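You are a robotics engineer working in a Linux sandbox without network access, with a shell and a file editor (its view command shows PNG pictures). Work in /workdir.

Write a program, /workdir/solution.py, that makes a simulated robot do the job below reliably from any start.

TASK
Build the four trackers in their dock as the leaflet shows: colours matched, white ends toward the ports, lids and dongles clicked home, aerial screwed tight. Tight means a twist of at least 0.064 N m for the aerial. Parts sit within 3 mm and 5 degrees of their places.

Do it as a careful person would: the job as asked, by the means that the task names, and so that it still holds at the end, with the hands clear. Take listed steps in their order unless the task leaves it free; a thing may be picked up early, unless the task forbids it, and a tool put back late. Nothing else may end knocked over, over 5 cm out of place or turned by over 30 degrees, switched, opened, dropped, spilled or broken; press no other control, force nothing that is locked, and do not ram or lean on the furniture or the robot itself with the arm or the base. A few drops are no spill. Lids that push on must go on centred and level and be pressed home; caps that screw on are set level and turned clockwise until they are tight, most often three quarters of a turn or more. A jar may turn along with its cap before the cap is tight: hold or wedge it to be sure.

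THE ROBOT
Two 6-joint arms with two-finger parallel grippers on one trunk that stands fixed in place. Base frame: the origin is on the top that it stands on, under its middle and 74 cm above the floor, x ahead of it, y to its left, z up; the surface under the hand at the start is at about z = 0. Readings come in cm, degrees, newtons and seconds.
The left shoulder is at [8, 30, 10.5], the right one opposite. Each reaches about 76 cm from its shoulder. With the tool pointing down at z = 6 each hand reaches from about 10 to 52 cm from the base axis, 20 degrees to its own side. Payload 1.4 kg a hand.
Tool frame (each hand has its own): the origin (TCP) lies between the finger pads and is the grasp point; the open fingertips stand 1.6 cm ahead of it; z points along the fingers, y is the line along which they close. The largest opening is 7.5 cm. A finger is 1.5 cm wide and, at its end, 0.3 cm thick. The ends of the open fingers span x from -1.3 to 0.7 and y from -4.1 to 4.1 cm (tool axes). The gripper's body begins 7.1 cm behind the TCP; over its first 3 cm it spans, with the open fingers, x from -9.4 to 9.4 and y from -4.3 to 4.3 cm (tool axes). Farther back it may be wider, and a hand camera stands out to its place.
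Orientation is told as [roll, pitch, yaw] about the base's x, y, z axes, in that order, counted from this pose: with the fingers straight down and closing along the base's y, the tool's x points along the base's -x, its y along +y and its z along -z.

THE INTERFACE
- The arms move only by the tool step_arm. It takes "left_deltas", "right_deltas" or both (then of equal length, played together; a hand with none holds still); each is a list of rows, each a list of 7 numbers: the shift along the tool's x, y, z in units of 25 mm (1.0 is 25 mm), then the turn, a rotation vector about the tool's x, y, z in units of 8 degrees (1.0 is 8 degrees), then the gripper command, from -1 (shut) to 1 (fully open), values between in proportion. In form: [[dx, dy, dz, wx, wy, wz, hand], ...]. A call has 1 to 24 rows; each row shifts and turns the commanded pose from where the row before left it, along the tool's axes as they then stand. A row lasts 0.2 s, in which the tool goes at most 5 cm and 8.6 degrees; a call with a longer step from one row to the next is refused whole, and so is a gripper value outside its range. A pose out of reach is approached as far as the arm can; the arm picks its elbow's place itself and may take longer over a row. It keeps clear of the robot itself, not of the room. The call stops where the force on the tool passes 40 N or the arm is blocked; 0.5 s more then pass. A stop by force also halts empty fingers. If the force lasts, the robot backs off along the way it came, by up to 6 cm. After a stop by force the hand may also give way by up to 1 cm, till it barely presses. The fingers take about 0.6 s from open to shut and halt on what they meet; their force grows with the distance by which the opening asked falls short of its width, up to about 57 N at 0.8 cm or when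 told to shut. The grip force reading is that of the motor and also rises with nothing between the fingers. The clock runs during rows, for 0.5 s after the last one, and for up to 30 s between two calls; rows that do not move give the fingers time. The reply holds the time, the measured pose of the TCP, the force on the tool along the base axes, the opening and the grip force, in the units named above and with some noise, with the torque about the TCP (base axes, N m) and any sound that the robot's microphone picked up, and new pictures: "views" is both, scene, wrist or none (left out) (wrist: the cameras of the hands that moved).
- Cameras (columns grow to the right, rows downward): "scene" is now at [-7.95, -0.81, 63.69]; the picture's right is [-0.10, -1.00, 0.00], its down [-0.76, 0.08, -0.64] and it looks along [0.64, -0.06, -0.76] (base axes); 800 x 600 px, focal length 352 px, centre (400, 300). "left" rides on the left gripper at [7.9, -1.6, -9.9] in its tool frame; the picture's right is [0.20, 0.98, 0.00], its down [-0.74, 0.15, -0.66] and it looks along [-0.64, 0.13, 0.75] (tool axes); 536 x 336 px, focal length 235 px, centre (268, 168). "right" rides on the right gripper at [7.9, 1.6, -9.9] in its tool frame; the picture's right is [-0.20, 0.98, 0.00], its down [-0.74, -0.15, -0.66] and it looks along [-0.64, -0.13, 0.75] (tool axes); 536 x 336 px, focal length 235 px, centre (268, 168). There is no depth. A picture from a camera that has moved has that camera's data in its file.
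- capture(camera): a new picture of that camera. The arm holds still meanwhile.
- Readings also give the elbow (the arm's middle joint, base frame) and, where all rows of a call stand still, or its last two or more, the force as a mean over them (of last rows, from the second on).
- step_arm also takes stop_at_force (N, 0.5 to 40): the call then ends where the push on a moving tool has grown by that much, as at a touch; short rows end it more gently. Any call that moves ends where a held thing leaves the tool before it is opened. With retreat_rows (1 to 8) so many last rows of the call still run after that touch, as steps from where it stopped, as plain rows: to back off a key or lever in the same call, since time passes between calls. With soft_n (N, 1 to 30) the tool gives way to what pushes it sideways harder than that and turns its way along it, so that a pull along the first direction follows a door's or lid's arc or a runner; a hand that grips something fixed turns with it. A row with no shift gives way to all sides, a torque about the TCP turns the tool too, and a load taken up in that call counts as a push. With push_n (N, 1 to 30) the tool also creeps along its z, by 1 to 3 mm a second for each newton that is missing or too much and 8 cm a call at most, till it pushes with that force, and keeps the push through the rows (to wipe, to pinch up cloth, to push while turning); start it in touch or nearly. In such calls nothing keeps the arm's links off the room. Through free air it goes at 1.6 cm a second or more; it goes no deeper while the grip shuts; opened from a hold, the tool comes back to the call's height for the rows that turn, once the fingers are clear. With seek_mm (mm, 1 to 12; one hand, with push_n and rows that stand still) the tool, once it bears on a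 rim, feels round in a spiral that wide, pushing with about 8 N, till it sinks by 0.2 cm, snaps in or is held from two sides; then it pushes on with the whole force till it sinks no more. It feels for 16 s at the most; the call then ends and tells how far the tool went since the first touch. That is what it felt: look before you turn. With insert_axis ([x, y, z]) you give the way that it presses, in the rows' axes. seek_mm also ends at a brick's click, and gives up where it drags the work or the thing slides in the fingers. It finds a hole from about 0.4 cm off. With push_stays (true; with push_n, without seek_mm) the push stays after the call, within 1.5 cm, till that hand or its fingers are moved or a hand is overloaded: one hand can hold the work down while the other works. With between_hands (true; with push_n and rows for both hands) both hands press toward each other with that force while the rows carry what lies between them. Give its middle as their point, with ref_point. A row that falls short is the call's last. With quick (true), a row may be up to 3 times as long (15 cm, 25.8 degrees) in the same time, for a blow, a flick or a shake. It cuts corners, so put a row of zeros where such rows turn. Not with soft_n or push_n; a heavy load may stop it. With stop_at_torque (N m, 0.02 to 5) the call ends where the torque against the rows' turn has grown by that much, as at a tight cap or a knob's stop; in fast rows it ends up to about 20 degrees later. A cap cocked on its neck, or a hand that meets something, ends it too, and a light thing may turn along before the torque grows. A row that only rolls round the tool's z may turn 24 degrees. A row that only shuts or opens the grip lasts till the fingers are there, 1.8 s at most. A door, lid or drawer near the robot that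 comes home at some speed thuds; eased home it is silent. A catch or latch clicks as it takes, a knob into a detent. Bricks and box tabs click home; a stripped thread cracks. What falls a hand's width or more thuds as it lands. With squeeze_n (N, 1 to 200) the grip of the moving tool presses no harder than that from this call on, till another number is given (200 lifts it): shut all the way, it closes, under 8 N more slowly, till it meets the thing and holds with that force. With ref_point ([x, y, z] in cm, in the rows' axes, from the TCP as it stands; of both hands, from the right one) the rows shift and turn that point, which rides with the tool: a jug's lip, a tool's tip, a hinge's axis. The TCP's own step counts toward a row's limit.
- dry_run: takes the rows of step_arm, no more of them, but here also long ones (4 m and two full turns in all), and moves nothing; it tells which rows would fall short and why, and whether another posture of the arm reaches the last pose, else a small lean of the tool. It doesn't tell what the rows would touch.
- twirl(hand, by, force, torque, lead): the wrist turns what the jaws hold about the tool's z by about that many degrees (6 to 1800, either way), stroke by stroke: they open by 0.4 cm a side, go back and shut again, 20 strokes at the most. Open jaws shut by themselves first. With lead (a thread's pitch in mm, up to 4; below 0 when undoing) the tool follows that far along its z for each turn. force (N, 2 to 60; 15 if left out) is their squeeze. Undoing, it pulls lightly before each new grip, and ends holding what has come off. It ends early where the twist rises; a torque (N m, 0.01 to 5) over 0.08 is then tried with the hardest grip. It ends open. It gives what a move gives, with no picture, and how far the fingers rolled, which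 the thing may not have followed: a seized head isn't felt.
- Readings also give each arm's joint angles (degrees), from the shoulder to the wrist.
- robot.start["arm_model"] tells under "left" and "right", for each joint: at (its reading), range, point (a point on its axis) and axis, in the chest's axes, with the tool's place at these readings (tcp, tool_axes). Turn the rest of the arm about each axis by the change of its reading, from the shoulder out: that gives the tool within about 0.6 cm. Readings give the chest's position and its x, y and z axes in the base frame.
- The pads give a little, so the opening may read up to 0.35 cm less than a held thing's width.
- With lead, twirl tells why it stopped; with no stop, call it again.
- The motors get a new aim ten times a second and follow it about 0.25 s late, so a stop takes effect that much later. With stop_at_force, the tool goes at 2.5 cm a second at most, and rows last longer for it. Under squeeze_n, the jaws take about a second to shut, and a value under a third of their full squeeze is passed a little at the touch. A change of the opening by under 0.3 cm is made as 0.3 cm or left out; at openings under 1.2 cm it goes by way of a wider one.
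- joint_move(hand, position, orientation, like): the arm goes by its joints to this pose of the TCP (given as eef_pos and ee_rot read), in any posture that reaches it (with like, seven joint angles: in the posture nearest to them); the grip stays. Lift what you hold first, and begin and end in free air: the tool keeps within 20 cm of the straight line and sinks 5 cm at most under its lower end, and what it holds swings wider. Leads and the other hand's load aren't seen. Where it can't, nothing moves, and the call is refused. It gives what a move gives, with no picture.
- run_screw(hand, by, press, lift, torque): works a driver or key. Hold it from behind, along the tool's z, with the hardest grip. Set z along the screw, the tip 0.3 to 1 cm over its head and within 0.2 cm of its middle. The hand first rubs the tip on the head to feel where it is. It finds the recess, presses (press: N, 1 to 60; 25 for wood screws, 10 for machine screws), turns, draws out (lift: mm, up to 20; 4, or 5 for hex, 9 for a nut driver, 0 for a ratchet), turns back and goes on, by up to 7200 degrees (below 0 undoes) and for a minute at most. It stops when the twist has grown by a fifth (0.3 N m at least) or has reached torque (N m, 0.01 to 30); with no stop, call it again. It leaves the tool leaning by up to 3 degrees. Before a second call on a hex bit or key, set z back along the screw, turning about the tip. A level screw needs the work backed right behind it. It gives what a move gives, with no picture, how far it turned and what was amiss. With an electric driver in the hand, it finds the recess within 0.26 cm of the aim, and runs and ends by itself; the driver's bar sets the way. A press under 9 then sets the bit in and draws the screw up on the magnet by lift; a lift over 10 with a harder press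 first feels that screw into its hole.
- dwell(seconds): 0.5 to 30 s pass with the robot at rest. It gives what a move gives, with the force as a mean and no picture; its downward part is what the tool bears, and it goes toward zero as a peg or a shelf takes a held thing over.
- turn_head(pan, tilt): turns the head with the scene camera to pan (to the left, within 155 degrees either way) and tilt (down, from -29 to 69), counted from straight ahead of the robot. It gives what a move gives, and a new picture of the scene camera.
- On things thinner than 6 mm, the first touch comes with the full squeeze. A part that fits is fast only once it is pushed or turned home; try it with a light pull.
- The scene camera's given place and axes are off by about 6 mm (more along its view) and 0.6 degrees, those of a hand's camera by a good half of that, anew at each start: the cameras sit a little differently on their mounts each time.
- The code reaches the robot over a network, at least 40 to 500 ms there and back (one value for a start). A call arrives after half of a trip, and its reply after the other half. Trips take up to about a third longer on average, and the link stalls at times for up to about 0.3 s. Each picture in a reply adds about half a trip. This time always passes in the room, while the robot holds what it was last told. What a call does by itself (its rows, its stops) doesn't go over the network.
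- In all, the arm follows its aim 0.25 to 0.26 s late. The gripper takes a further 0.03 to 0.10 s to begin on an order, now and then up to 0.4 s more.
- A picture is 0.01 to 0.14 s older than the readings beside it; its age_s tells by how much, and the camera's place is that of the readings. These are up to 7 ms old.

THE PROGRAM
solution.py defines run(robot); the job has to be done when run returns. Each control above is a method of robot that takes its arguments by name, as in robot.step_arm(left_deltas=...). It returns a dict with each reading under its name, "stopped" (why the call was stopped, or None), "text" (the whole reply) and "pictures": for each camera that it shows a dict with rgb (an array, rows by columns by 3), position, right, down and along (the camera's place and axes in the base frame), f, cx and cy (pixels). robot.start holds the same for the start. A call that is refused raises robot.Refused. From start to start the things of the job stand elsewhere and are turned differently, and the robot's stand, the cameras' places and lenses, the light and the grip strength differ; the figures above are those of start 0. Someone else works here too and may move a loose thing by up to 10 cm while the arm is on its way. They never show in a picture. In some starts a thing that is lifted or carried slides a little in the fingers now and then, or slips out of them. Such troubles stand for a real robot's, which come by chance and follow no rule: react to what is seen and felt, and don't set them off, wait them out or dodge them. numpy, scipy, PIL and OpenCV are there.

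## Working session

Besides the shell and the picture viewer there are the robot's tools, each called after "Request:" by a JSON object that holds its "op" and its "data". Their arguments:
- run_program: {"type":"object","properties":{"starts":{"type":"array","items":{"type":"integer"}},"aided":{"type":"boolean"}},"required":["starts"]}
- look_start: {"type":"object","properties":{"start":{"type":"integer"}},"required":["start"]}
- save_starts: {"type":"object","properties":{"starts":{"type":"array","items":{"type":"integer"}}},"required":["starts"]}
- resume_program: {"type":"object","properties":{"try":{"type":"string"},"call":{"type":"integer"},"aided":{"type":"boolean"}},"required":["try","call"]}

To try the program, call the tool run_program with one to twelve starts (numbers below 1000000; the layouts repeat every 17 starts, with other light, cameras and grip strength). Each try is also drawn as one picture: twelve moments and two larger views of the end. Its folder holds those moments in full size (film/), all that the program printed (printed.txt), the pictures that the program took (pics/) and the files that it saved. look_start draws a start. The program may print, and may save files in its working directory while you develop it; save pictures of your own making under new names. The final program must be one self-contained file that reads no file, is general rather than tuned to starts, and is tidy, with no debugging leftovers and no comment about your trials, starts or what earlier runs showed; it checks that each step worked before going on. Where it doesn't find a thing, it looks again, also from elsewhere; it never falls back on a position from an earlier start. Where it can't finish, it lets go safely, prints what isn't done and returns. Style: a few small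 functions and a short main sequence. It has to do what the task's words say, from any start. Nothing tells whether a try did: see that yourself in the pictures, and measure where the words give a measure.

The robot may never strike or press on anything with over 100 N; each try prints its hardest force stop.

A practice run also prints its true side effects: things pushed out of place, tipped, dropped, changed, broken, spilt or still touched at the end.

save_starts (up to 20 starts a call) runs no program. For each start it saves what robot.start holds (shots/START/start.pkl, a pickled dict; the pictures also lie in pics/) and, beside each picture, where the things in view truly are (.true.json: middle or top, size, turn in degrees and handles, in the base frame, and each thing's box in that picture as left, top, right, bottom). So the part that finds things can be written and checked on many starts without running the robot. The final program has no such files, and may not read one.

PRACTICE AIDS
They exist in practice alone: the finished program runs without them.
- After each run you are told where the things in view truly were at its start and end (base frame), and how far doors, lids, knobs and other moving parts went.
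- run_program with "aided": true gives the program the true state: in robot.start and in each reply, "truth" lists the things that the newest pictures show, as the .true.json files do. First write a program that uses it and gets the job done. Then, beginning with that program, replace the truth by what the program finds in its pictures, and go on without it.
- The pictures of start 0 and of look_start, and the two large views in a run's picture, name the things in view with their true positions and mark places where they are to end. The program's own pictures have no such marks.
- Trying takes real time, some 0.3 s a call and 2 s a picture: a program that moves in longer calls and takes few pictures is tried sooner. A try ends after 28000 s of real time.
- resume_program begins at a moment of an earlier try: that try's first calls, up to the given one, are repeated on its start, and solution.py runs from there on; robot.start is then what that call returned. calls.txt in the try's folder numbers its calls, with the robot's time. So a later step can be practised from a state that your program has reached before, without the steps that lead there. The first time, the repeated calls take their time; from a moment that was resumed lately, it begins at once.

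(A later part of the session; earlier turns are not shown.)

```bash
cd /workdir; cat src/6_plan.py
```

```text
# ---------------------------------------------------------------- Choosing an arm, a grasp and a way

Grasp = namedtuple('Grasp', 'T width yaw tilt')  # T: the tool's pose in the thing's frame
# `goal` is a pose in the dock's frame or, with `aside`, one on the table; `final` is what the grasp has become by then.
Move = namedtuple('Move', 'cost arm thing grasp final goal aside', defaults=[False])
TILTS = (0, -8, 8, -16, 16, -24, 24, -31, 31, -38, 38)
NEVER = 1e3


def grasp_of(thing, yaw, tilt):
    """The fingers close along the thing's y at yaw 0; with a tilt above 0 the hand leans away from its camera."""
    half = thing.model.half
    height = SEATS[thing.kind].grip - half[2] + .55 * abs(np.sin(np.radians(tilt))) * (thing.kind != 'dongle')
    return Grasp(shift(z=height) @ turn('z', yaw) @ DOWN @ turn('y', tilt) @ inv(TIP), 2 * half[int(yaw % 180 == 0)], yaw, tilt)


def upright_grasps(thing):
    return [grasp_of(thing, yaw, tilt) for yaw in range(0, 360, 45 if thing.kind == 'aerial' else 90) for tilt in TILTS]


def lying_grasps(thing):
    """Grasps of a lying dongle by its rear, from which its plug can be swung down."""
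    grasps = [grasp_of(thing, yaw, s * tilt) for yaw in range(0, 360, 90) for s in (1, -1) for tilt in (57, 66, 78, 90)]
    deeper = shift(*[0, 0, .3] - .15 * thing.T[2, :3])
    return [grasp._replace(T=deeper @ grasp.T) for grasp in grasps if (thing.T @ grasp.T)[2, 2] < -.75]


def side_grasps(thing, tilts):
    """Grasps by the middle of a thing, or by the aerial's sleeve, whichever face it lies on."""
    foot, grasps = shift(z=-1.5 * (thing.kind == 'aerial')) @ inv(thing.levelled()), []
    half = abs(foot[:3, :3].T) @ thing.model.half
    for yaw, tilt in product(range(0, 360, 90), tilts):
        tips = foot @ shift(z=max(.35 + .55 * abs(np.sin(np.radians(tilt))), half[2] - .2)) @ turn('z', yaw)
        grasps.append(Grasp(tips @ DOWN @ turn('y', tilt) @ inv(TIP), 2 * half[int(yaw % 180 == 0)], yaw, tilt))
    return [grasp for grasp in grasps if grasp.width < 6.4]


def slanted(thing, grasp, skew, lean, slide, lift):
    """A grasp turned about the vertical, leant along the way that it closes, and shifted; the fingers square the thing again."""
    tool, (a, b) = thing.T @ grasp.T, np.radians([abs(skew), abs(lean)])
    tips = shift(*apply(tool, TIP[:3, 3])) @ turn('z', np.degrees(np.arctan2(-tool[0, 1], tool[1, 1])))
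    across = 2 * abs(inv(thing.T) @ tips @ turn('z', skew))[:3, 1] @ thing.model.half
    width = min(across, (grasp.width + (2.3 + 2 * abs(slide)) * np.sin(a)) / np.cos(a)) + np.sin(b)
    slant = tips @ turn('z', skew) @ shift(slide, 0, lift + np.sin(b) * width / 2) @ turn('x', lean) @ inv(tips)
    return grasp._replace(T=inv(thing.T) @ slant @ tool, width=width)


def effort(arm, tool, blocks, opening, high):
    """What it costs to come down to a tool pose from a height: more with tilt, near limits and near obstacles."""
    postures = [arm.over(tool, z) for z in (0, .7, high / 2, high)]
    room = min(map(slack, postures))
    if room < 2.5:
        return 2 * NEVER - room
    if (gap := arm.clearance(postures[0], blocks, opening)) < -.05:
        return NEVER - 200 * gap
    gap = min(arm.clearance(q, blocks, opening) for q in postures[1:])
    own = min(arm.self_clearance(q, opening) for q in postures)
    tight = max(0, 14 - room) ** 2 / 30 + 12 * max(0, .6 - gap) + 10 * max(0, 1.3 - own) ** 2
    return NEVER * (gap < .1 or own < -.7) + (np.arccos(-tool[2, 2].clip(-1, 1)) / .25) ** 2 + tight


def berth(thing):
    """How much wider than a thing the fingers open to take it, and from how far above they come."""
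    return (3.2, 7.5) if thing.kind == 'aerial' else (1.2, 5)


def pick_effort(arm, thing, grasp, blocks):
    spare, high = berth(thing)
    sunk = max(0, abs(thing.T[2, :3]) @ thing.model.half - thing.T[2, 3])  # then the table seems that much too low as well
    return effort(arm, shift(z=sunk) @ thing.T @ grasp.T, blocks, grasp.width + spare, high)


def endings(cell, thing, place):
    """The moves that would bring a thing to a place in the dock, if it could be picked up so."""
    seat, moves = SEATS[thing.kind], []
    for arm in cell.arms:
        blocks = cell.obstacles(arm, but=thing)
        for grasp in upright_grasps(thing):
            tool = shift(z=seat.rest) @ cell.dock @ place @ grasp.T
            cost = effort(arm, tool, blocks, grasp.width + seat.spare, seat.rim - seat.rest + 2.5) + cell.whim()
            pressed = arm.solve(tool, [0, 0, -max(seat.push, 4)], apply(tool, TIP[:3, 3]))
            if cost < NEVER and slack(pressed) > 0 and arm.self_clearance(pressed, grasp.width) > .4:
                for angle in seat.turns:
                    final = grasp_of(thing, grasp.yaw + angle, grasp.tilt)
                    moves.append(Move(cost, arm, thing, final, final, place @ turn('z', -angle)))
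    moves.sort(key=lambda move: move.cost)
    if thing.kind == 'dongle' and thing.T[2, 2] < .7:
        return [move._replace(grasp=grasp, cost=move.cost + (abs(grasp.tilt) - 57) / 5) for move in moves
                for grasp in lying_grasps(thing) if grasp.yaw == move.final.yaw % 360]
    return moves


def tilt_of(held):
    """The tilt of the grasp in which a part has this pose in the tool's frame."""
    return np.degrees(np.arctan2(held[0, 2], -held[2, 2]))


def swing(wall, held, end, lean, thickness):
    """Tool poses that swing a dongle down against a wall: its lean goes to 0, and its tilt in the fingers to `end`."""
    start, poses = tilt_of(held), []
    way, (sideways, _, length) = np.sign(start - end), apply(turn('y', start) @ inv(PAD) @ held, [0, 0, -2.2])
    for k in np.linspace(0, 1, 6):
        sin, cos = np.sin(np.radians(lean * (1 - k))), np.cos(np.radians(lean * (1 - k)))
        out = max(length * sin + .21 * cos, (length - 1.1) * sin + thickness * cos) - (way * sideways + .15 * k) * cos
        tilt = start + k * (end - start) - way * lean * (1 - k)
        poses.append(wall @ shift(0, out, .7 + length * cos) @ turn('z', -90 * way) @ DOWN @ turn('y', tilt) @ inv(PAD))
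    return poses


def plan_swing(cell, move, held):
    """The best place along the dock's sides to stand a held dongle up: the wall's pose (y points out) and the tool's."""
    walls = [cell.dock @ turn('z', angle) @ shift(x, DOCK.half[int(angle % 180 == 0)], -DOCK_TOP)
             for angle in range(0, 360, 90) for x in (np.arange(-12, 13, 3) if angle % 180 == 0 else (-4, 0, 4))]
    blocks, thickness, options = cell.obstacles(move.arm, but=move.thing), 1.48 - move.grasp.width / 2, []
    for wall, lean in product(walls, np.minimum([60, 45, 72], abs(tilt_of(held) - move.final.tilt) + np.array([0, -12, 12]))):
        poses = swing(wall, held, move.final.tilt, max(lean, 5), thickness)
        room = min(slack(move.arm.solve(T)) for T in (poses[0], poses[-1]))
        if room > 4 and distances(apply(wall, [[0, 1.8, 1], [0, 3.6, 1]]), blocks).min() > 1.6:
            options.append((max(0, 20 - room) + max(0, lean - 60) + 60 * (1 + poses[0][2, 2]) + cell.whim(), wall, poses))
    for _, wall, poses in sorted(options, key=lambda option: option[0]):
        ends = shift(*1.5 * wall[:3, 1]) @ poses[0], poses[0], poses[3], poses[-1], wall @ shift(0, 2, -1) @ inv(wall) @ poses[-1]
        if all(effort(move.arm, T, blocks, move.grasp.width + .8, 3.5) < 12 for T in ends):
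            return wall, poses


def cheapest(cell, thing, ends, but):
    """The best of these endings for which a thing can be picked up where it is."""
    blocks, picks, moves = {arm: cell.obstacles(arm, but) for arm in cell.arms}, {}, []
    for move in ends:
        if move.cost < min((m.cost + 4 for m in moves), default=NEVER):
            key = move.arm, move.grasp.yaw % 360, move.grasp.tilt
            if key not in picks:
                picks[key] = pick_effort(move.arm, thing, move.grasp, blocks[move.arm])
            moves.append(move._replace(cost=move.cost + picks[key]))
    for move in sorted(moves, key=lambda move: move.cost)[:12]:
        if move.cost < NEVER and (move.grasp.tilt == move.final.tilt or plan_swing(cell, move, inv(move.grasp.T))):
            return move


def free_spots(cell, thing):
    """Places and headings in the middle of the table where a thing could be set down, the likelier ones first."""
    spots = grid(np.arange(12, 50, 2.5), np.arange(-36, 37, 3), [1])
    room = distances(spots, cell.obstacles(cell.arms[0], but=thing)).min(0) - norm(sorted(thing.model.half)[1:])
    spots = spots[(room > 1) & (apply(inv(cell.leaflet), spots)[:, 1] < -5)]
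    options = [(norm(spot - [28, 0, 0]) + rng.uniform(0, 25), *spot[:2], yaw) for spot in spots for yaw in range(0, 360, 30)]
    return [shift(x, y) @ turn('z', yaw) for _, x, y, yaw in sorted(options)]


def lifts(cell, thing):
    """Picks that only lift a thing to put it down elsewhere. Where no square grasp is easy, the best ones are slanted at random."""
    blocks = {arm: cell.obstacles(arm, but=thing) for arm in cell.arms}

    def pick(arm, square, slant):
        grasp = slanted(thing, square, *slant)
        cost = abs(slant) @ [.25, .7, 3, 8] + pick_effort(arm, thing, grasp, blocks[arm]) + NEVER * (grasp.width > 6.4)
        return Move(cost + cell.whim(), arm, thing, grasp, square, thing.levelled(), aside=True), slant

    squares = upright_grasps(thing) if thing.T[2, 2] > .7 else side_grasps(thing, TILTS)
    tried = [pick(arm, square, np.zeros(4)) for arm, square in product(cell.arms, squares)]
    for good_enough in range(8, 24, 2):
        if min(move.cost for move, _ in tried) > good_enough:
            tried += [pick(move.arm, move.final, np.clip(rng.normal(slant, [15, 5, .3, .1]), [-40, -14, -.7, 0], [40, 14, .7, .3]))
                      for move, slant in sorted(tried, key=lambda pair: pair[0].cost)[:60] for _ in range(5)]
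    return [move for move, _ in tried if move.cost < NEVER]


def flips(cell, thing, but):
    """Picks that turn a thing a quarter nearer to upright: the hand leans one way to take it, the other way to put it down."""
    blocks, level, moves = {arm: cell.obstacles(arm, but) for arm in cell.arms}, thing.levelled(), []
    for arm, grasp in product(cell.arms, side_grasps(thing, (40, 45, 50))):
        rest = Thing(thing.name, turn('y', -90 * np.sign(grasp.tilt)) @ turn('z', -grasp.yaw) @ level).levelled()
        if rest[2, 2] > level[2, 2] + .5 and abs(rest[2, 1]) < .5:
            cost = pick_effort(arm, thing, grasp, blocks[arm]) + cell.whim()
            moves += [Move(cost, arm, thing, grasp, grasp, rest, aside=True)] * bool(cost < NEVER)
    return moves


def set_aside(cell, thing, picks, onward, good_enough):
    """Joins one of these picks with a place on the table, from where `onward` gives the cost of going on."""
    blocks, moves = {arm: cell.obstacles(arm, but=thing) for arm in cell.arms}, []
    picks = sorted(picks, key=lambda pick: pick.cost)[:8]
    for spot in free_spots(cell, thing)[:300 if picks else 0]:
        cost, i = min((pick.cost + pick_effort(pick.arm, Thing(thing.name, spot @ pick.goal), pick.final, blocks[pick.arm]), i)
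                      for i, pick in enumerate(picks))
        if cost < NEVER and (cost := cost + onward(Thing(thing.name, spot @ picks[i].goal))) < NEVER:
            moves.append(picks[i]._replace(cost=cost, goal=spot @ picks[i].goal))
            if len(moves) == 12 or cost < picks[0].cost + good_enough:
                break
    return min(moves, key=lambda move: move.cost, default=None)


def rescue(cell, thing):
    """A move that lays a fallen thing on the table, turned further toward upright where that can be done."""
    onward = lambda there: min((move.cost for move in flips(cell, there, thing)), default=NEVER) if there.upset() else 0
    return (set_aside(cell, thing, flips(cell, thing, thing) if thing.upset() else [], onward, 15)
            or set_aside(cell, thing, lifts(cell, thing), onward, 15))


def spare_port_endings(cell, thing, place):
    """Moves that stand a dongle in another free port, where it can be taken by its other faces."""
    for port in (place_of('dongle', colour) for colour in BAYS):
        there = Thing(thing.name, cell.dock @ port)
        if norm(port - place) > 1 and all(norm(t.T[:3, 3] - port[:3, 3]) > 1 for t in cell.fitted):
            if cheapest(cell, there, endings(cell, there, place), thing):
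                yield from endings(cell, thing, port)


def plan(cell, things, place):
    """The next move toward filling a place in the dock with one of these things."""
    options = []
    for thing in things:
        if thing.perched or thing.upset():
            options.append((0, rescue(cell, thing), thing, []))
            continue
        ends = endings(cell, thing, place)
        if thing.kind == 'dongle' and thing.T[2, 2] < .7 and not (ends and ends[0].cost < 8):
            ends += [move._replace(cost=move.cost + 6) for move in spare_port_endings(cell, thing, place)]
        ends.sort(key=lambda move: move.cost)
        move = cheapest(cell, thing, ends, thing)
        options.append((move.cost + 10 * (1 - thing.quality) if move else NEVER - thing.quality, move, thing, ends))
    for cost, move, thing, ends in sorted(options, key=lambda option: option[0]):
        if ends and not (move and move.cost < ends[0].cost + 10):
            onward = lambda there: getattr(cheapest(cell, there, ends, thing), 'cost', NEVER)
            aside = set_aside(cell, thing, lifts(cell, thing), onward, ends[0].cost + 2)
            move = aside if aside and not (move and move.cost < aside.cost + 4) else move
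        if move:
            return move
    raise Trouble('no arm can bring it to its place')
```

```bash
cd /workdir; cat src/7_work.py; cat dbg.py; cat dev_solution.py sab_solution.py
```

```text
# ---------------------------------------------------------------- Handling a part

FIRM, LIGHT = 45, 3  # squeezes: to carry a part, and to let it turn between the pads


def approach(cell, name, place):
    """Plans a move and brings its hand over the part, till a look from there bears the plan out."""
    for _ in range(6):
        move = plan(cell, cell.find(name), place)
        arm, (spare, high), cell.focus = move.arm, berth(move.thing), move.thing
        cell.park(but=arm)
        cell.notice(arm.travel(arm.over(move.thing.T @ move.grasp.T, high), move.grasp.width + spare, look=True), 28)
        for thing in cell.loose:
            distance, angle = apart(thing.T, move.thing.T)
            if thing.name == name and distance < 1.5 and angle < 15 and thing.quality > .55:
                if pick_effort(arm, thing, move.grasp, cell.obstacles(arm, but=thing)) < NEVER:
                    cell.focus = thing
                    return move._replace(thing=thing)
    raise Trouble('it is never where it was seen')


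def straddle(cell, arm, thing, grasp):
    """Lowers the open fingers around a part, by a close look. Gives the part's pose."""
    shot, _ = arm.hover(shift(z=1.6) @ thing.T @ grasp.T)
    height, tilt = (.3, 3) if thing.perched else (.08 + .004 * cell.off_dock(thing), .5)
    seen = recognise(shot, thing.name, thing.T, doubt(.35, .35, height, tilt, tilt, 2), cell.around(thing))
    if seen.quality < .35 or apart(seen.T, thing.T)[1] > 15:
        if not thing.perched:
            raise Trouble('it is not under the hand')
        seen = thing
    if thing.kind in PRINTED and not thing.perched and right_way_up(shot, seen.model, seen.T) < -.04:
        raise Trouble('it lies the other way up')
    arm.land(seen.T @ grasp.T)
    return seen.T


def take(cell, move):
    arm, grasp, square = move.arm, move.grasp, move.final if move.aside else move.grasp
    T = straddle(cell, arm, move.thing, grasp)
    arm.grip(0, squeeze_n=FIRM)
    if not (1.5 * min(move.thing.model.half) if move.aside else grasp.width - .45) < arm.read('width') < grasp.width + .25:
        raise Trouble('the fingers did not close on it')
    offset = vector(inv(arm.tool()) @ T @ grasp.T) * [1, 0, 1, 0, 1, 0]
    arm.held = Thing(move.thing.name, pose(offset) @ inv(square.T))
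    cell.loose.remove(move.thing)
    arm.rise(3.5)


def release(arm, spare, high):
    """Takes the load off the hand, opens it and lifts it clear. Gives the picture from there."""
    arm.play((arm.reading(), 2))
    arm.held = None
    arm.grip(arm.read('width') + .2 + spare)
    return arm.rise(high, look=True)


def set_down(cell, arm, T):
    """Puts the held part on the table."""
    thing, tool = Thing(arm.held.name, T), T @ inv(arm.held.T)
    arm.travel(arm.over(tool, 3.3))
    legs, lag = arm.descent(shift(z=.3) @ tool)
    arm.play(*legs, (arm.solve(tool, [0, 0, -1.5], T[:3, 3]) + lag, 3))
    cell.loose.append(thing)
    cell.focus = thing
    release(arm, *berth(thing))


def refit(cell, arm, shot, dock, guesses):
    """Fits the held part from each guess (a pose, its covariance, its pivot and a handicap). Tells how well the best agrees."""
    model, others = arm.held.model, [(DOCK, dock), *((thing.model, thing.T) for thing in cell.assembly(dock))]
    fits = [(*fit_model(shot, model, T, spread, others, pivot)[:2], handicap) for T, spread, pivot, handicap in guesses]
    T, agreed, _ = max(fits, key=lambda found: found[1] - found[2], default=(None, 0, 0))
    if agreed > .45:
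        arm.held = Thing(arm.held.name, inv(arm.tool()) @ T)
    return agreed


def check_grip(arm):
    if arm.read('width') < .6:
        raise Trouble('it has slipped from the fingers')


def sight(cell, arm, shot):
    """Finds the dock in a hand's picture, and how the part lies in the fingers. Gives the dock's pose."""
    check_grip(arm)
    dock = cell.sight_dock(shot, [Thing(arm.held.name, arm.tool() @ arm.held.T)])
    if dock is None:
        raise Trouble('the dock is not where it was')
    T, pads = arm.tool() @ arm.held.T, arm.tool() @ PAD
    ray = np.r_[unit(PAD[:3, 3] - arm.mount[:3, 3]), 0, 0, 0]
    flat = np.eye(6) - .9 * np.outer(ray, ray) * (arm.held.kind in SLIM)
    guesses = (T, flat @ doubt(.1, .03, .1, .7, 1.5, .7) @ flat, pads, 0), (T, doubt(.4, .04, .4, 1, 7, 1), pads, .08)
    if refit(cell, arm, shot, dock, guesses) < .35 and arm.held.kind != 'dongle':
        raise Trouble('it is not to be seen in the fingers')
    return dock


def gauge(cell, arm, tilts, level):
    """Finds how a slim part lies in the fingers, by the level in the dock's frame that its foot stands on, if any."""
    shot = arm.play((arm.command, 1), look=True)
    check_grip(arm)
    part, tool, guesses = arm.held, arm.tool(), []
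    dock = cell.sight_dock(shot, [Thing(part.name, tool @ part.T)])
    dock, sole = cell.dock if dock is None else dock, CORNERS[::2] * [*SEATS[part.kind].corner, part.model.half[2]]
    for tilt in tilts:
        T = tool @ about(PAD[:3, 3], turn('y', tilt_of(part.T) - tilt)) @ part.T
        height = apply(inv(dock) @ T, sole)[:, 2].min()
        if level is None:
            guesses.append((T, doubt(.3, .04, .3, 1, 7, 1), tool @ PAD, 0))
        elif abs(height - level) < .9:
            T = shift(z=level - height) @ T
            foot = shift(*apply(T, sole.mean(0))) @ turn('z', yaw_of(tool))
            guesses.append((T, doubt(.35, .04, .03, 1, 7, 1), foot, abs(height - level) / 8))
    return refit(cell, arm, shot, dock, guesses) > .45


def stand_up(cell, move):
    """Swings a dongle's plug down: it is held lightly and pushed against the side of the dock."""
    arm, end = move.arm, move.final.tilt
    for _ in range(4):
        start, found = tilt_of(arm.held.T), plan_swing(cell, move, arm.held.T)
        if not found:
            break
        wall, poses = found
        out = wall[:3, 1]
        arm.travel(arm.over(shift(*1.5 * out) @ poses[0], 3.5))
        arm.land(shift(*.6 * out) @ poses[0])
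        arm.grip(0, squeeze_n=LIGHT)
        arm.play(*((arm.solve(T, -1.3 * out, apply(T, PAD[:3, 3])), 3) for T in poses), lenient=True)
        for _ in range(10):
            short = (arm.tool() @ PAD - poses[-1] @ PAD)[:3, 3] @ out
            if short < .12:
                break
            arm.play((arm.solve(shift(*-max(.8 * short, .25) * out) @ arm.tool(arm.command)), 2))
        arm.grip(0, squeeze_n=FIRM)
        arm.play((arm.solve(shift(*2 * out + [0, 0, .5]) @ poses[-1]), 4))
        touching = arm.touch_down()
        if not gauge(cell, arm, start + np.linspace(.3, 1.3, 10) * (end - start), -DOCK_TOP if touching else None):
            raise Trouble('it is not to be seen in the fingers')
        arm.rise(4)
        tilt = tilt_of(arm.held.T)
        tool = shift(z=SEATS['dongle'].rest) @ cell.dock @ move.goal @ grasp_of(move.thing, move.final.yaw, tilt).T
        if touching and (abs(tilt - end) < 7 or abs(tilt - end) < 16 and effort(arm, tool, cell.obstacles(arm), move.grasp.width, 3) < 9):
            return
    raise Trouble('it does not stand up in the fingers')


# ---------------------------------------------------------------- Fitting a part into the dock

def cornered(part, foot, signs, offset, height, tilted):
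    """The tool's pose for a held part, off its place and dipped toward one corner of its foot."""
    corner = np.array(SEATS[part.kind].corner)
    lean = tilted * signs * (corner != 0) * np.minimum(14, 5.4 / np.maximum(abs(corner), .1))
    dip = about([*signs * abs(corner), 0], turn('y', lean[0]) @ turn('x', -lean[1]))
    return foot @ shift(*offset * signs * np.sign(corner), height) @ dip @ shift(z=part.model.half[2]) @ inv(part.T)


def feel_in(cell, arm, place, lag):
    """Dips one corner of the held part over the rim, works it into that corner and levels it. Tells if it sank in.

    The pushes go along x and y by turns: a slanting one would stick on the first wall that it meets.
    """
    part, seat = arm.held, SEATS[arm.held.kind]
    foot, depth = place @ shift(z=seat.rest - part.model.half[2]), seat.rim - seat.rest
    blocks, width, options = cell.obstacles(arm), arm.read('width'), []
    pushes = [(3.5, 0, 4), (3.5, 0, 1), (0, 0, 2), (0, 3.5, 4), (0, 3.5, 1), (0, 0, 2)] * 2 * any(seat.corner)
    stages = [(-.25, depth - .2, 1, [0, 0, -2.5], 3), *((0, depth - .2, 1, [x, y, -2.5], rows) for x, y, rows in pushes),
              (0, depth - .2, 0, [.7, .7, -3], 5), (0, 0, 0, [0, 0, -4], 3)]
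    for signs in grid((-1, 1), (-1, 1)):
        axes = foot[:3, :3] * [*signs * np.sign(seat.corner), 1]
        legs = [(arm.solve(cornered(part, foot, signs, *where), axes @ force, foot[:3, 3]) + lag, rows)
                for *where, force, rows in stages]
        start, room = cornered(part, foot, signs, -.25, depth + .1, 1), min(arm.self_clearance(q, width) for q, _ in legs[:7])
        cost = effort(arm, shift(z=-.3) @ start, blocks, width, 1.7) + 20 * max(0, .9 - room)
        options.append((cost + cell.whim(), arm.descent(start, lag)[0] + legs))
    arm.play(*min(options, key=lambda option: option[0])[1], lenient=True)
    miss = (inv(place) @ arm.tool() @ part.T)[:3, 3]
    return norm(miss[:2]) < .3 and miss[2] - seat.rest < max(.25, depth / 2)


def click_home(cell, arm, place):
    """Presses the held part down, a little harder each time, till it is heard to snap in."""
    tool = arm.tool()
    for force in SEATS[arm.held.kind].push + np.arange(0, 13, 4):
        if 'snap' not in cell.sounds:
            arm.play((arm.solve(tool, [0, 0, -force], place[:3, 3]), 5), lenient=True)
    arm.play((arm.solve(tool), 4))
    return 'snap' in cell.sounds


def insert(cell, arm, goal, click):
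    """Brings the held part to its goal in the dock and lets go of it there. Gives the picture from above it."""
    seat, cell.sounds = SEATS[arm.held.kind], ''
    dock = sight(cell, arm, arm.travel(arm.over(cell.dock @ goal @ inv(arm.held.T), seat.rim + 2.5), look=True))
    for tries in range(7):
        lag = None
        for _ in range(2):
            shot, lag = arm.hover(shift(z=seat.rim + .7) @ dock @ goal @ inv(arm.held.T), lag)
            dock = sight(cell, arm, shot)
        sunk = feel_in(cell, arm, dock @ goal @ shift(*rng.normal(0, .03 * max(0, tries - 1), 2)), lag)
        if sunk and (not click or click_home(cell, arm, dock @ goal)):
            return release(arm, seat.spare, berth(arm.held)[1] - 1.5)
        if not sunk and arm.held.kind in SLIM:
            gauge(cell, arm, tilt_of(arm.held.T) + np.arange(-14, 15, 7), seat.z + seat.rim - arm.held.model.half[2])
        cell.setbacks += 1
        arm.play((arm.reading(), 2))
        dock = sight(cell, arm, arm.rise(seat.rim + 1.5, look=True))
    raise Trouble('it does not go in')


def seated(cell, shot, name, goal):
    """Tells if a picture shows a part sitting at its goal in the dock."""
    dock = cell.sight_dock(shot, [Thing(name, cell.dock @ goal)])
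    thing = Thing(name, (cell.dock if dock is None else dock) @ goal)
    T, agreed, _ = fit_model(shot, thing.model, thing.T, doubt(.15, .15, .15, 2, 2, 2), cell.around(thing))
    distance, angle = apart(T, thing.T)
    return not (agreed > .5 and (distance > .4 or angle > 5))


def install(cell, name, place):
    """Fetches a part and fits it, by way of other places where one grasp cannot do it."""
    for _ in range(10):
        move = approach(cell, name, place)
        take(cell, move)
        if move.aside:
            set_down(cell, move.arm, move.goal)
            continue
        if move.grasp.tilt != move.final.tilt:
            stand_up(cell, move)
        home = apart(move.goal, place)[0] < 1
        shot = insert(cell, move.arm, move.goal, click=home and SEATS[name[0]].push > 0)
        cell.focus = Thing(name, cell.dock @ move.goal)
        if not seated(cell, shot, name, move.goal):
            raise Trouble('it does not sit right')
        if home:
            cell.focus = None
            return cell.fitted.append(Thing(name, move.goal))
        cell.loose.append(cell.focus)
    raise Trouble('it does not get to its place')


def tighten(cell):
    """Screws the aerial down till the wrist feels twice the twist that is asked for."""
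    aerial, options = cell.assembly()[0], []
    for arm in cell.arms:
        blocks = cell.obstacles(arm)
        costs = [pick_effort(arm, aerial, grasp_of(aerial, yaw, 0), blocks) for yaw in range(0, 360, 15)]
        options += [(np.roll(costs, -i + 5)[:11].sum() + 9 * costs[i] + cell.whim(), arm, 15 * i) for i in range(24)]
    _, arm, yaw = min(options, key=lambda option: option[0])
    grasp, (spare, high) = grasp_of(aerial, yaw, 0), berth(aerial)
    cell.park(but=arm)
    cell.sight_dock(arm.travel(arm.over(aerial.T @ grasp.T, high), grasp.width + spare, look=True))
    straddle(cell, arm, cell.assembly()[0], grasp)
    for _ in range(4):
        stopped = cell.call('twirl', hand=arm.name, by=720, force=20, torque=.13, lead=.7)['stopped']
        if stopped and 'rose to the torque' in stopped:
            break
    arm.anchor()
    arm.grip(grasp.width + spare)
    arm.rise(high)
    if not stopped or 'rose to the torque' not in stopped:
        raise Trouble('the aerial does not come tight')


# ---------------------------------------------------------------- The job

def recover(cell):
    """Frees the hands, puts down what they hold, and parks the arms."""
    for arm in cell.arms:
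        if arm.held and arm.read('width') > .6:
            arm.rise(2.5)
            set_down(cell, arm, parking_spot(cell, arm))
        elif abs(arm.command - PARK).max() > 4:
            if arm.held:
                cell.focus, arm.held = Thing(arm.held.name, arm.tool() @ arm.held.T), None
            release(arm, 1.2 * (arm.read('width') > .6), max(1, 12 - arm.tool()[2, 3]))
    cell.park()


def parking_spot(cell, arm):
    thing, blocks = Thing(arm.held.name, arm.tool() @ arm.held.T), cell.obstacles(arm)
    for T in (spot @ thing.levelled() for spot in free_spots(cell, thing)):
        if effort(arm, T @ inv(arm.held.T), blocks, arm.read('width') + 1.4, 5) < 15:
            return T
    raise Trouble('there is no room to put it down')


def persist(cell, step, *arguments):
    """Does a step; after a mishap, looks for the part and at the table anew, and tries again."""
    for attempt in range(10):
        try:
            if attempt:
                recover(cell)
                if cell.focus:
                    cell.locate(cell.focus)
                    cell.focus = None
                    cell.park()
                cell.survey()
            return step(cell, *arguments)
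        except Trouble as trouble:
            if attempt == 9:
                raise
            print(f'Trying again: {trouble}.')
            cell.setbacks += 1


def get_ready(cell):
    """Parks the arms, and learns where the things and the hands truly are."""
    for arm in cell.arms:
        arm.play((np.r_[arm.command[0], PARK[1], arm.command[2:]], 2), (PARK, 2))
    cell.survey()
    for arm in cell.arms:
        persist(cell, Cell.calibrate, arm)
    cell.park()
    cell.survey()
    persist(cell, Cell.take_stock)


def run(robot):
    cell = Cell(robot)
    todo = [AERIAL, *product(('shell', 'battery', 'lid', 'dongle'), BAYS)]
    try:
        get_ready(cell)
        cramped = lambda colour: norm(abs(apply(cell.dock, [BAYS.get(colour, 0), PORT_Y, 0])[:2] - [6, 0]) - [0, 30])
        todo.sort(key=lambda job: (list(SEATS).index(job[0]), cramped(job[1])))
        while todo:
            kind, colour = todo[0]
            cell.setbacks = 0
            persist(cell, install, (kind, colour) if (kind, colour) in STOCK else (kind, None), place_of(kind, colour))
            if kind == 'aerial':
                persist(cell, tighten)
            todo.pop(0)
        cell.park()
    except Trouble as trouble:
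        print(f'Stopped, because {trouble}. Not done:', ', '.join(f'{colour or "the"} {kind}' for kind, colour in todo))
        try:
            recover(cell)
        except Trouble as trouble:
            print(f'The arms stay where they are, because {trouble}.')
"""development wrapper: logs what prog does to o.txt, keeps checkpoints and overlays"""
import sys,os,time,pickle,traceback,builtins
os.environ['OMP_NUM_THREADS']='1'
import prog
from prog import *
np.set_printoptions(precision=2,suppress=True,linewidth=200)
OUT=open('o.txt','w',buffering=1); S={'n':0,'cell':None,'truth':[],'im':0,'depth':0,'pic':0,'t0':time.time()}
SKIP=('left_','right_','time','chest','head','left joints','right joints')
def say(*a): builtins.print('%4d %5.0f'%(S['n'],S['cell'].reply['time'] if S['cell'] else 0)+' '*S['depth'],*a,file=OUT)
def pr(*a): say('PRINT',*a); builtins.print(S['n'],*a)
prog.print=pr
def err(A,B):
    v=vector(inv(A)@B); return 'mm %s deg %s'%(np.round(v[:3]*10,1).tolist(),np.degrees(v[3:]).round(1).tolist())
def truth(name,T):
    L=[t for t in S['truth'] if name[0] in t['name'] and 'holder' not in t['name'] and (not name[1] or name[1] in t['name'])]
    return min(L,key=lambda t:norm(np.array(t['centre'])-T[:3,3]),default=None)
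def tdock():
    d=[t for t in S['truth'] if 'dock' in t['name']]
    if d: S['dock']=shift(*d[0]['centre'][:2],2.5)@turn('z',d[0]['yaw'])
    return S.get('dock')
def vs(name,T):
    t=truth(name,T)
    return 'no truth' if t is None else 'true-est %s yaw %.0f/%.0f tilt %s'%(((np.array(t['centre'])-T[:3,3])*10).round(1).tolist(),t['yaw'],yaw_of(T),t['tilt'])
def indock(name,goal):
    D=tdock()
    if D is None: return 'no truth'
    t=truth(name,D@goal)
    return 'no truth' if t is None else 'TRUE off %s yaw %.0f tilt %s'%(((apply(inv(D),t['centre'])-goal[:3,3])*10).round(1).tolist(),(t['yaw']-yaw_of(D@goal)+180)%360-180,t['tilt'])
def overlay(shot,items,tag,crop=True):
    im=np.uint8(np.clip(shot.rgb*170*(.6+.4*shot.free[...,None]),0,255)); sc=2
    im=cv2.resize(im,None,fx=sc,fy=sc,interpolation=cv2.INTER_CUBIC)
    for k,(m,T) in enumerate(items):
        try: P=expected_edges(shot,m,T,[])[0]
        except Exception: continue
        for u,v in (shot.pixels(P)+.5)*sc-.5: cv2.circle(im,(int(round(u)),int(round(v))),1,[(255,0,255),(0,255,255)][k>0],-1)
    S['im']+=1; cv2.putText(im,'%d %s'%(S['im'],tag),(8,26),0,.9,(0,0,255),2); os.makedirs('ov',exist_ok=True)
    cv2.imwrite('ov/%03d.jpg'%S['im'],im[...,::-1],[1,80]); return 'im%d'%S['im']
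def keep(tag,shot,**k):
    cam=shot.camera; shot.camera=None; os.makedirs('sh',exist_ok=True)
    d=dict(shot.__dict__); d['rgb']=np.float16(d['rgb']); d['free']=np.uint8(d['free']); del d['tone']
    pickle.dump((tag,d,k),open('sh/%03d.pkl'%(S['im']),'wb')); shot.camera=cam
def wrap(owner,name,before=None,after=None):
    f=getattr(owner,name)
    def g(*a,**k):
        x=before(*a,**k) if before else None; S['depth']+=1
        try: r=f(*a,**k)
        except Trouble as e:
            S['depth']-=1; say('!!',name,e); raise
        S['depth']-=1
        if after: after(r,x,*a,**k)
        return r
    setattr(owner,name,g)
def a_call(r,x,c,control,**k):
    S['n']+=1; S['cell']=c
    if r.get('truth'): S['truth']=r['truth']
    t=[l for l in r['text'].split('\n') if not l.startswith(SKIP)]
    if (t and control!='turn_head' and any('picture' not in l for l in t)) or r['stopped']: say('>',control,r['stopped'],t,{h:r[h+'_force'] for h in SIDE if h+'_deltas' in k})
wrap(Cell,'call',None,a_call)
def b_sd(c,shot,others=()): return c.belief.copy(),getattr(c,'dock',None)
def a_sd(r,x,c,shot,others=()):
    if r is None: say('dock not seen',overlay(shot,[(DOCK,c.dock)],'nodock')); keep('dock',shot,dock=c.dock)
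    elif VERB: say('dock resid',err(c.dock,r),'step %.2f'%norm(c.belief-x[0]))
wrap(Cell,'sight_dock',b_sd,a_sd)
def a_survey(r,x,c,*a,**k):
    D=tdock(); say('survey',len(c.loose),'dock',err(D,c.dock) if D is not None else '', ' '.join('%s%s:%.2f'%((t.name[1] or '')[:1],t.kind[:3],t.quality) for t in c.loose))
wrap(Cell,'survey',None,a_survey)
wrap(Cell,'calibrate',lambda c,a:say('calibrate',a.name),lambda r,x,c,a:say('calibrated',(c.belief*UNKNOWN)[9:].reshape(2,18)[int(a.side<0)]))
def names(c): return ' '.join('%s%s:%.2f'%((t.name[1] or '')[:1],t.kind[:3],t.quality) for t in c.loose)
wrap(Cell,'explore',lambda c:say('explore; lacks',[n for n in STOCK if c.lacks(n,SURE)]),lambda r,x,c:say('explored',len(c.loose),names(c)))
def a_notice(r,x,c,shot,reach):
    if reach<50:
        say('notice',overlay(shot,[(t.model,t.T) for t in c.loose if norm(t.T[:3,3]-shot.T[:3,3])<reach],'notice'),'gone',[(t.name,t.T[:2,3].round()) for t in x if all(norm(t.T[:3,3]-u.T[:3,3])>2 or t.name!=u.name for u in c.loose)],'new',[(t.name,t.T[:2,3].round(),round(t.quality,2)) for t in c.loose if all(norm(t.T[:3,3]-u.T[:3,3])>2 or t.name!=u.name for u in x)])
wrap(Cell,'notice',lambda c,*a:list(c.loose),a_notice)
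wrap(prog,'wander',lambda *a:time.time(),lambda r,x,*a:say('wander %.1fs'%(time.time()-x),np.round(r).tolist()))
def a_plan(m,x,c,things,place): say('plan %.1fs'%(time.time()-x),m.arm.name,m.thing.name,m.thing.T[:3,3].round(1),'q%.2f'%m.thing.quality,'yaw',m.grasp.yaw,'tilt',m.grasp.tilt,m.final.tilt,'cost %.1f'%m.cost,'ASIDE' if m.aside else '','SLANT %s'%err(m.final.T,m.grasp.T) if m.aside and apart(m.final.T,m.grasp.T)[1]>.1 else '',m.goal[:2,3],'up %s->%s'%(m.thing.T[2,:3].round(1),m.goal[2,:3].round(1)) if m.aside else '')
wrap(prog,'plan',lambda *a:time.time(),a_plan)
def a_str(T,x,c,arm,thing,grasp): say('straddle moved',err(thing.T,T),vs(thing.name,T),'landed',err(T@grasp.T,arm.tool()))
wrap(prog,'straddle',None,a_str)
def a_rec(r,x,shot,name,T,cov,others=()):
    who=sys._getframe(2).f_code.co_name
    if who=='straddle':
        say(who,'q%.2f'%r.quality,err(T,r.T),overlay(shot,[(r.model,r.T)],who))
        if KEEP: keep(who,shot,name=name,T=T,cov=cov,others=[(next((n for n in MODELS if MODELS[n] is m),'dock'),X) for m,X in others],truth=S['truth'])
wrap(prog,'recognise',None,a_rec)
wrap(prog,'take',None,lambda r,x,c,m:say('took w %.2f of %.2f'%(m.arm.read('width'),m.grasp.width),m.arm.read('grip_force')))
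def a_refit(r,x,c,arm,shot,D,guesses):
    who=sys._getframe(2).f_code.co_name; T=arm.tool()@arm.held.T; t=truth(arm.held.name,T); TD=tdock()
    rel='' if t is None or TD is None else 'true-est in dock %s tilt %s/%.0f'%(((apply(inv(TD),t['centre'])-apply(inv(D),T[:3,3]))*10).round(1).tolist(),t['tilt'],np.degrees(np.arccos(T[2,2].clip(-1,1))))
    say(who,'%.2f'%r,'LOW' if r<=.45 else '',err(x,arm.held.T),rel,overlay(shot,[(arm.held.model,T),(DOCK,D)],who),'held %s tilt %.0f'%(arm.held.T[:3,3],tilt_of(arm.held.T)) if who=='gauge' else '')
    if KEEP: keep(who,shot,name=arm.held.name,held=x,tool=arm.tool(),dock=D,fitted=[(t.name,t.T) for t in c.fitted],guesses=guesses,truth=S['truth'])
wrap(prog,'refit',lambda c,arm,*a:arm.held.T,a_refit)
wrap(prog,'sight'); wrap(prog,'gauge'); wrap(prog,'stand_up'); wrap(prog,'approach')
wrap(Arm,'touch_down',lambda a:S['n'],lambda r,x,a:say('touch',r,S['n']-x))
wrap(prog,'feel_in',None,lambda r,x,c,arm,place,lag:say('feel_in',r,err(place,arm.tool()@arm.held.T)))
wrap(prog,'click_home',lambda c,a,p:S['n'],lambda r,x,c,arm,place:say('click',r,S['n']-x-1,err(place,arm.tool()@arm.held.T)))
def a_seated(r,x,c,shot,name,goal):
    say('INSPECT',name,'ok' if r else 'ASTRAY','agreed %.2f'%S['fit'][1],err(S['fit0'],S['fit'][0]),indock(name,goal),overlay(shot,[(MODELS[name],S['fit'][0])],'seated'))
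    if KEEP: keep('seated',shot,name=name,T=S['fit0'],fitted=[(t.name,t.T) for t in c.assembly()],dock=c.dock)
wrap(prog,'seated',None,a_seated)
def a_fm(r,x,shot,m,T,*a,**k): S['fit'],S['fit0']=r,T
wrap(prog,'fit_model',None,a_fm)
def mname(m): return next((n for n in MODELS if MODELS[n] is m),'dock')
def a_sp(r,x,*a): S['sp']=r
wrap(prog,'search_pose',None,a_sp)
def a_fallen(r,x,shots,scene,name,near):
    T=r.T if r else S['sp'][0]; ids=[]
    for s in shots:
        ids.append(overlay(s,[(MODELS[name],T)],'fallen')); keep('fallen',s,name=name,near=near,scene=[(mname(m),X) for m,X in scene],truth=S['truth'],n=S['n'])
    say('FALLEN %.1fs'%(time.time()-x),name,'merit %.2f'%S['sp'][1],'NONE' if not r else 'perched' if r.perched else 'table',T[:3,3],'up',T[2,:3],'from',(T[:2,3]-near[:2]).round(),vs(name,T),*ids)
wrap(prog,'fallen',lambda *a:time.time(),a_fallen)
SAB={'p':0,'todo':0,'rng':np.random.default_rng(1),'kinds':list(SEATS),'done':set()}
real_call=Cell.call
def sabotage(c,control,**k):
    arm=next((a for a in c.arms if a.name+'_deltas' in k and a.held),None); who={f.name for f in traceback.extract_stack()}; R=SAB['rng']
    if arm and SAB['todo'] and arm.opening==0 and who&{'travel','hover','rise'} and 'recover' not in who:
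        rows=k[arm.name+'_deltas']
        if len(rows)>3 and R.random()<(.15 if 'take' in who else .6 if 'travel' in who else .4):
            SAB['todo']-=1; n=R.integers(len(rows)//3,len(rows)-1); op=min(1,(arm.read('width')+1.5)/3.75-1)
            rows=rows[:n]+[r[:6]+[op] for r in rows[n:n+2]]; real_call(c,control,**{arm.name+'_deltas':rows}); say('SABOTAGE',arm.held.name,(arm.tool()@arm.held.T)[:3,3])
            arm.anchor(); r=real_call(c,control,**{arm.name+'_deltas':[[0]*6+[-1]]}); c.reply=dict(r,stopped='x',text='the held thing left the tool'); return c.reply
    return real_call(c,control,**k)
Cell.call=sabotage
wrap(prog,'set_down',lambda c,a,T:say('set down',T[:3,3]))
wrap(prog,'recover',lambda c:say('recover'))
wrap(prog,'tighten',lambda c:say('tighten'))
def state(c):
    d={k:v for k,v in c.__dict__.items() if k not in('robot','reply','arms','loose','fitted','focus')}
    return d,[{k:v for k,v in a.__dict__.items() if k!='cell'} for a in c.arms],[[(t.name,t.T,t.quality,t.perched) for t in L] for L in(c.loose,c.fitted)],S['n']
def b_install(c,name,place):
    say('=== install',name,place[0,3],'real %.0fs'%(time.time()-S['t0'])); os.makedirs('ck',exist_ok=True); pickle.dump(state(c),open('ck/%d.pkl'%S['n'],'wb'))
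    if STOP and STOP(c,name): raise SystemExit
    key=(name,place[0,3])
    if key not in SAB['done'] and name[0] in SAB['kinds']: SAB['done'].add(key); SAB['todo']=int(SAB['rng'].random()<SAB['p'])
wrap(prog,'install',b_install)
def restore(robot,path):
    d,arms,(loose,fitted),S['n']=pickle.load(open(path,'rb')); c=Cell.__new__(Cell); c.__dict__.update(d,robot=robot,reply=robot.start,arms=[],loose=[Thing(*t[:3]) for t in loose],fitted=[Thing(*t[:3]) for t in fitted],focus=None)
    for t,u in zip(c.loose,loose): t.perched=len(u)>3 and u[3]
    for a in arms:
        x=Arm.__new__(Arm); x.__dict__.update(a,cell=c,balls=hand_balls(a['name'])); c.arms.append(x)
    S['cell']=c; return c
VERB,KEEP,STOP=False,False,None
def main(robot,resume=None,first=None):
    try:
        if resume:
            c=restore(robot,resume); prog.get_ready=lambda cell:None; C=prog.Cell
            class Fake(C):
                def __new__(k,r): return c
            prog.Cell=Fake; inst=prog.install; done={tuple(t.T[:3,3].round(1)) for t in c.fitted}
            prog.install=lambda cell,name,place: None if tuple(place[:3,3].round(1)) in done else inst(cell,name,place)
            if done: prog.tighten=lambda cell:None
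            if first: first(c)
        prog.run(robot)
    except SystemExit: pass
    except Exception: pr(traceback.format_exc()[-900:])
    say('END real %.0fs'%(time.time()-S['t0'])); builtins.print('calls',S['n'],'fitted',len(S['cell'].fitted),'real %.0fs'%(time.time()-S['t0']))
import sys
sys.path.insert(0, '/workdir')
import dbg
dbg.VERB, dbg.KEEP = True, True
def run(robot):
    dbg.main(robot)
import sys, os
sys.path.insert(0, '/workdir')
import dbg
dbg.VERB, dbg.KEEP = False, True
dbg.SAB['p'] = 1
dbg.SAB['rng'] = dbg.np.random.default_rng(int(os.getcwd()[-3:]))
def run(robot):
    dbg.main(robot)
```

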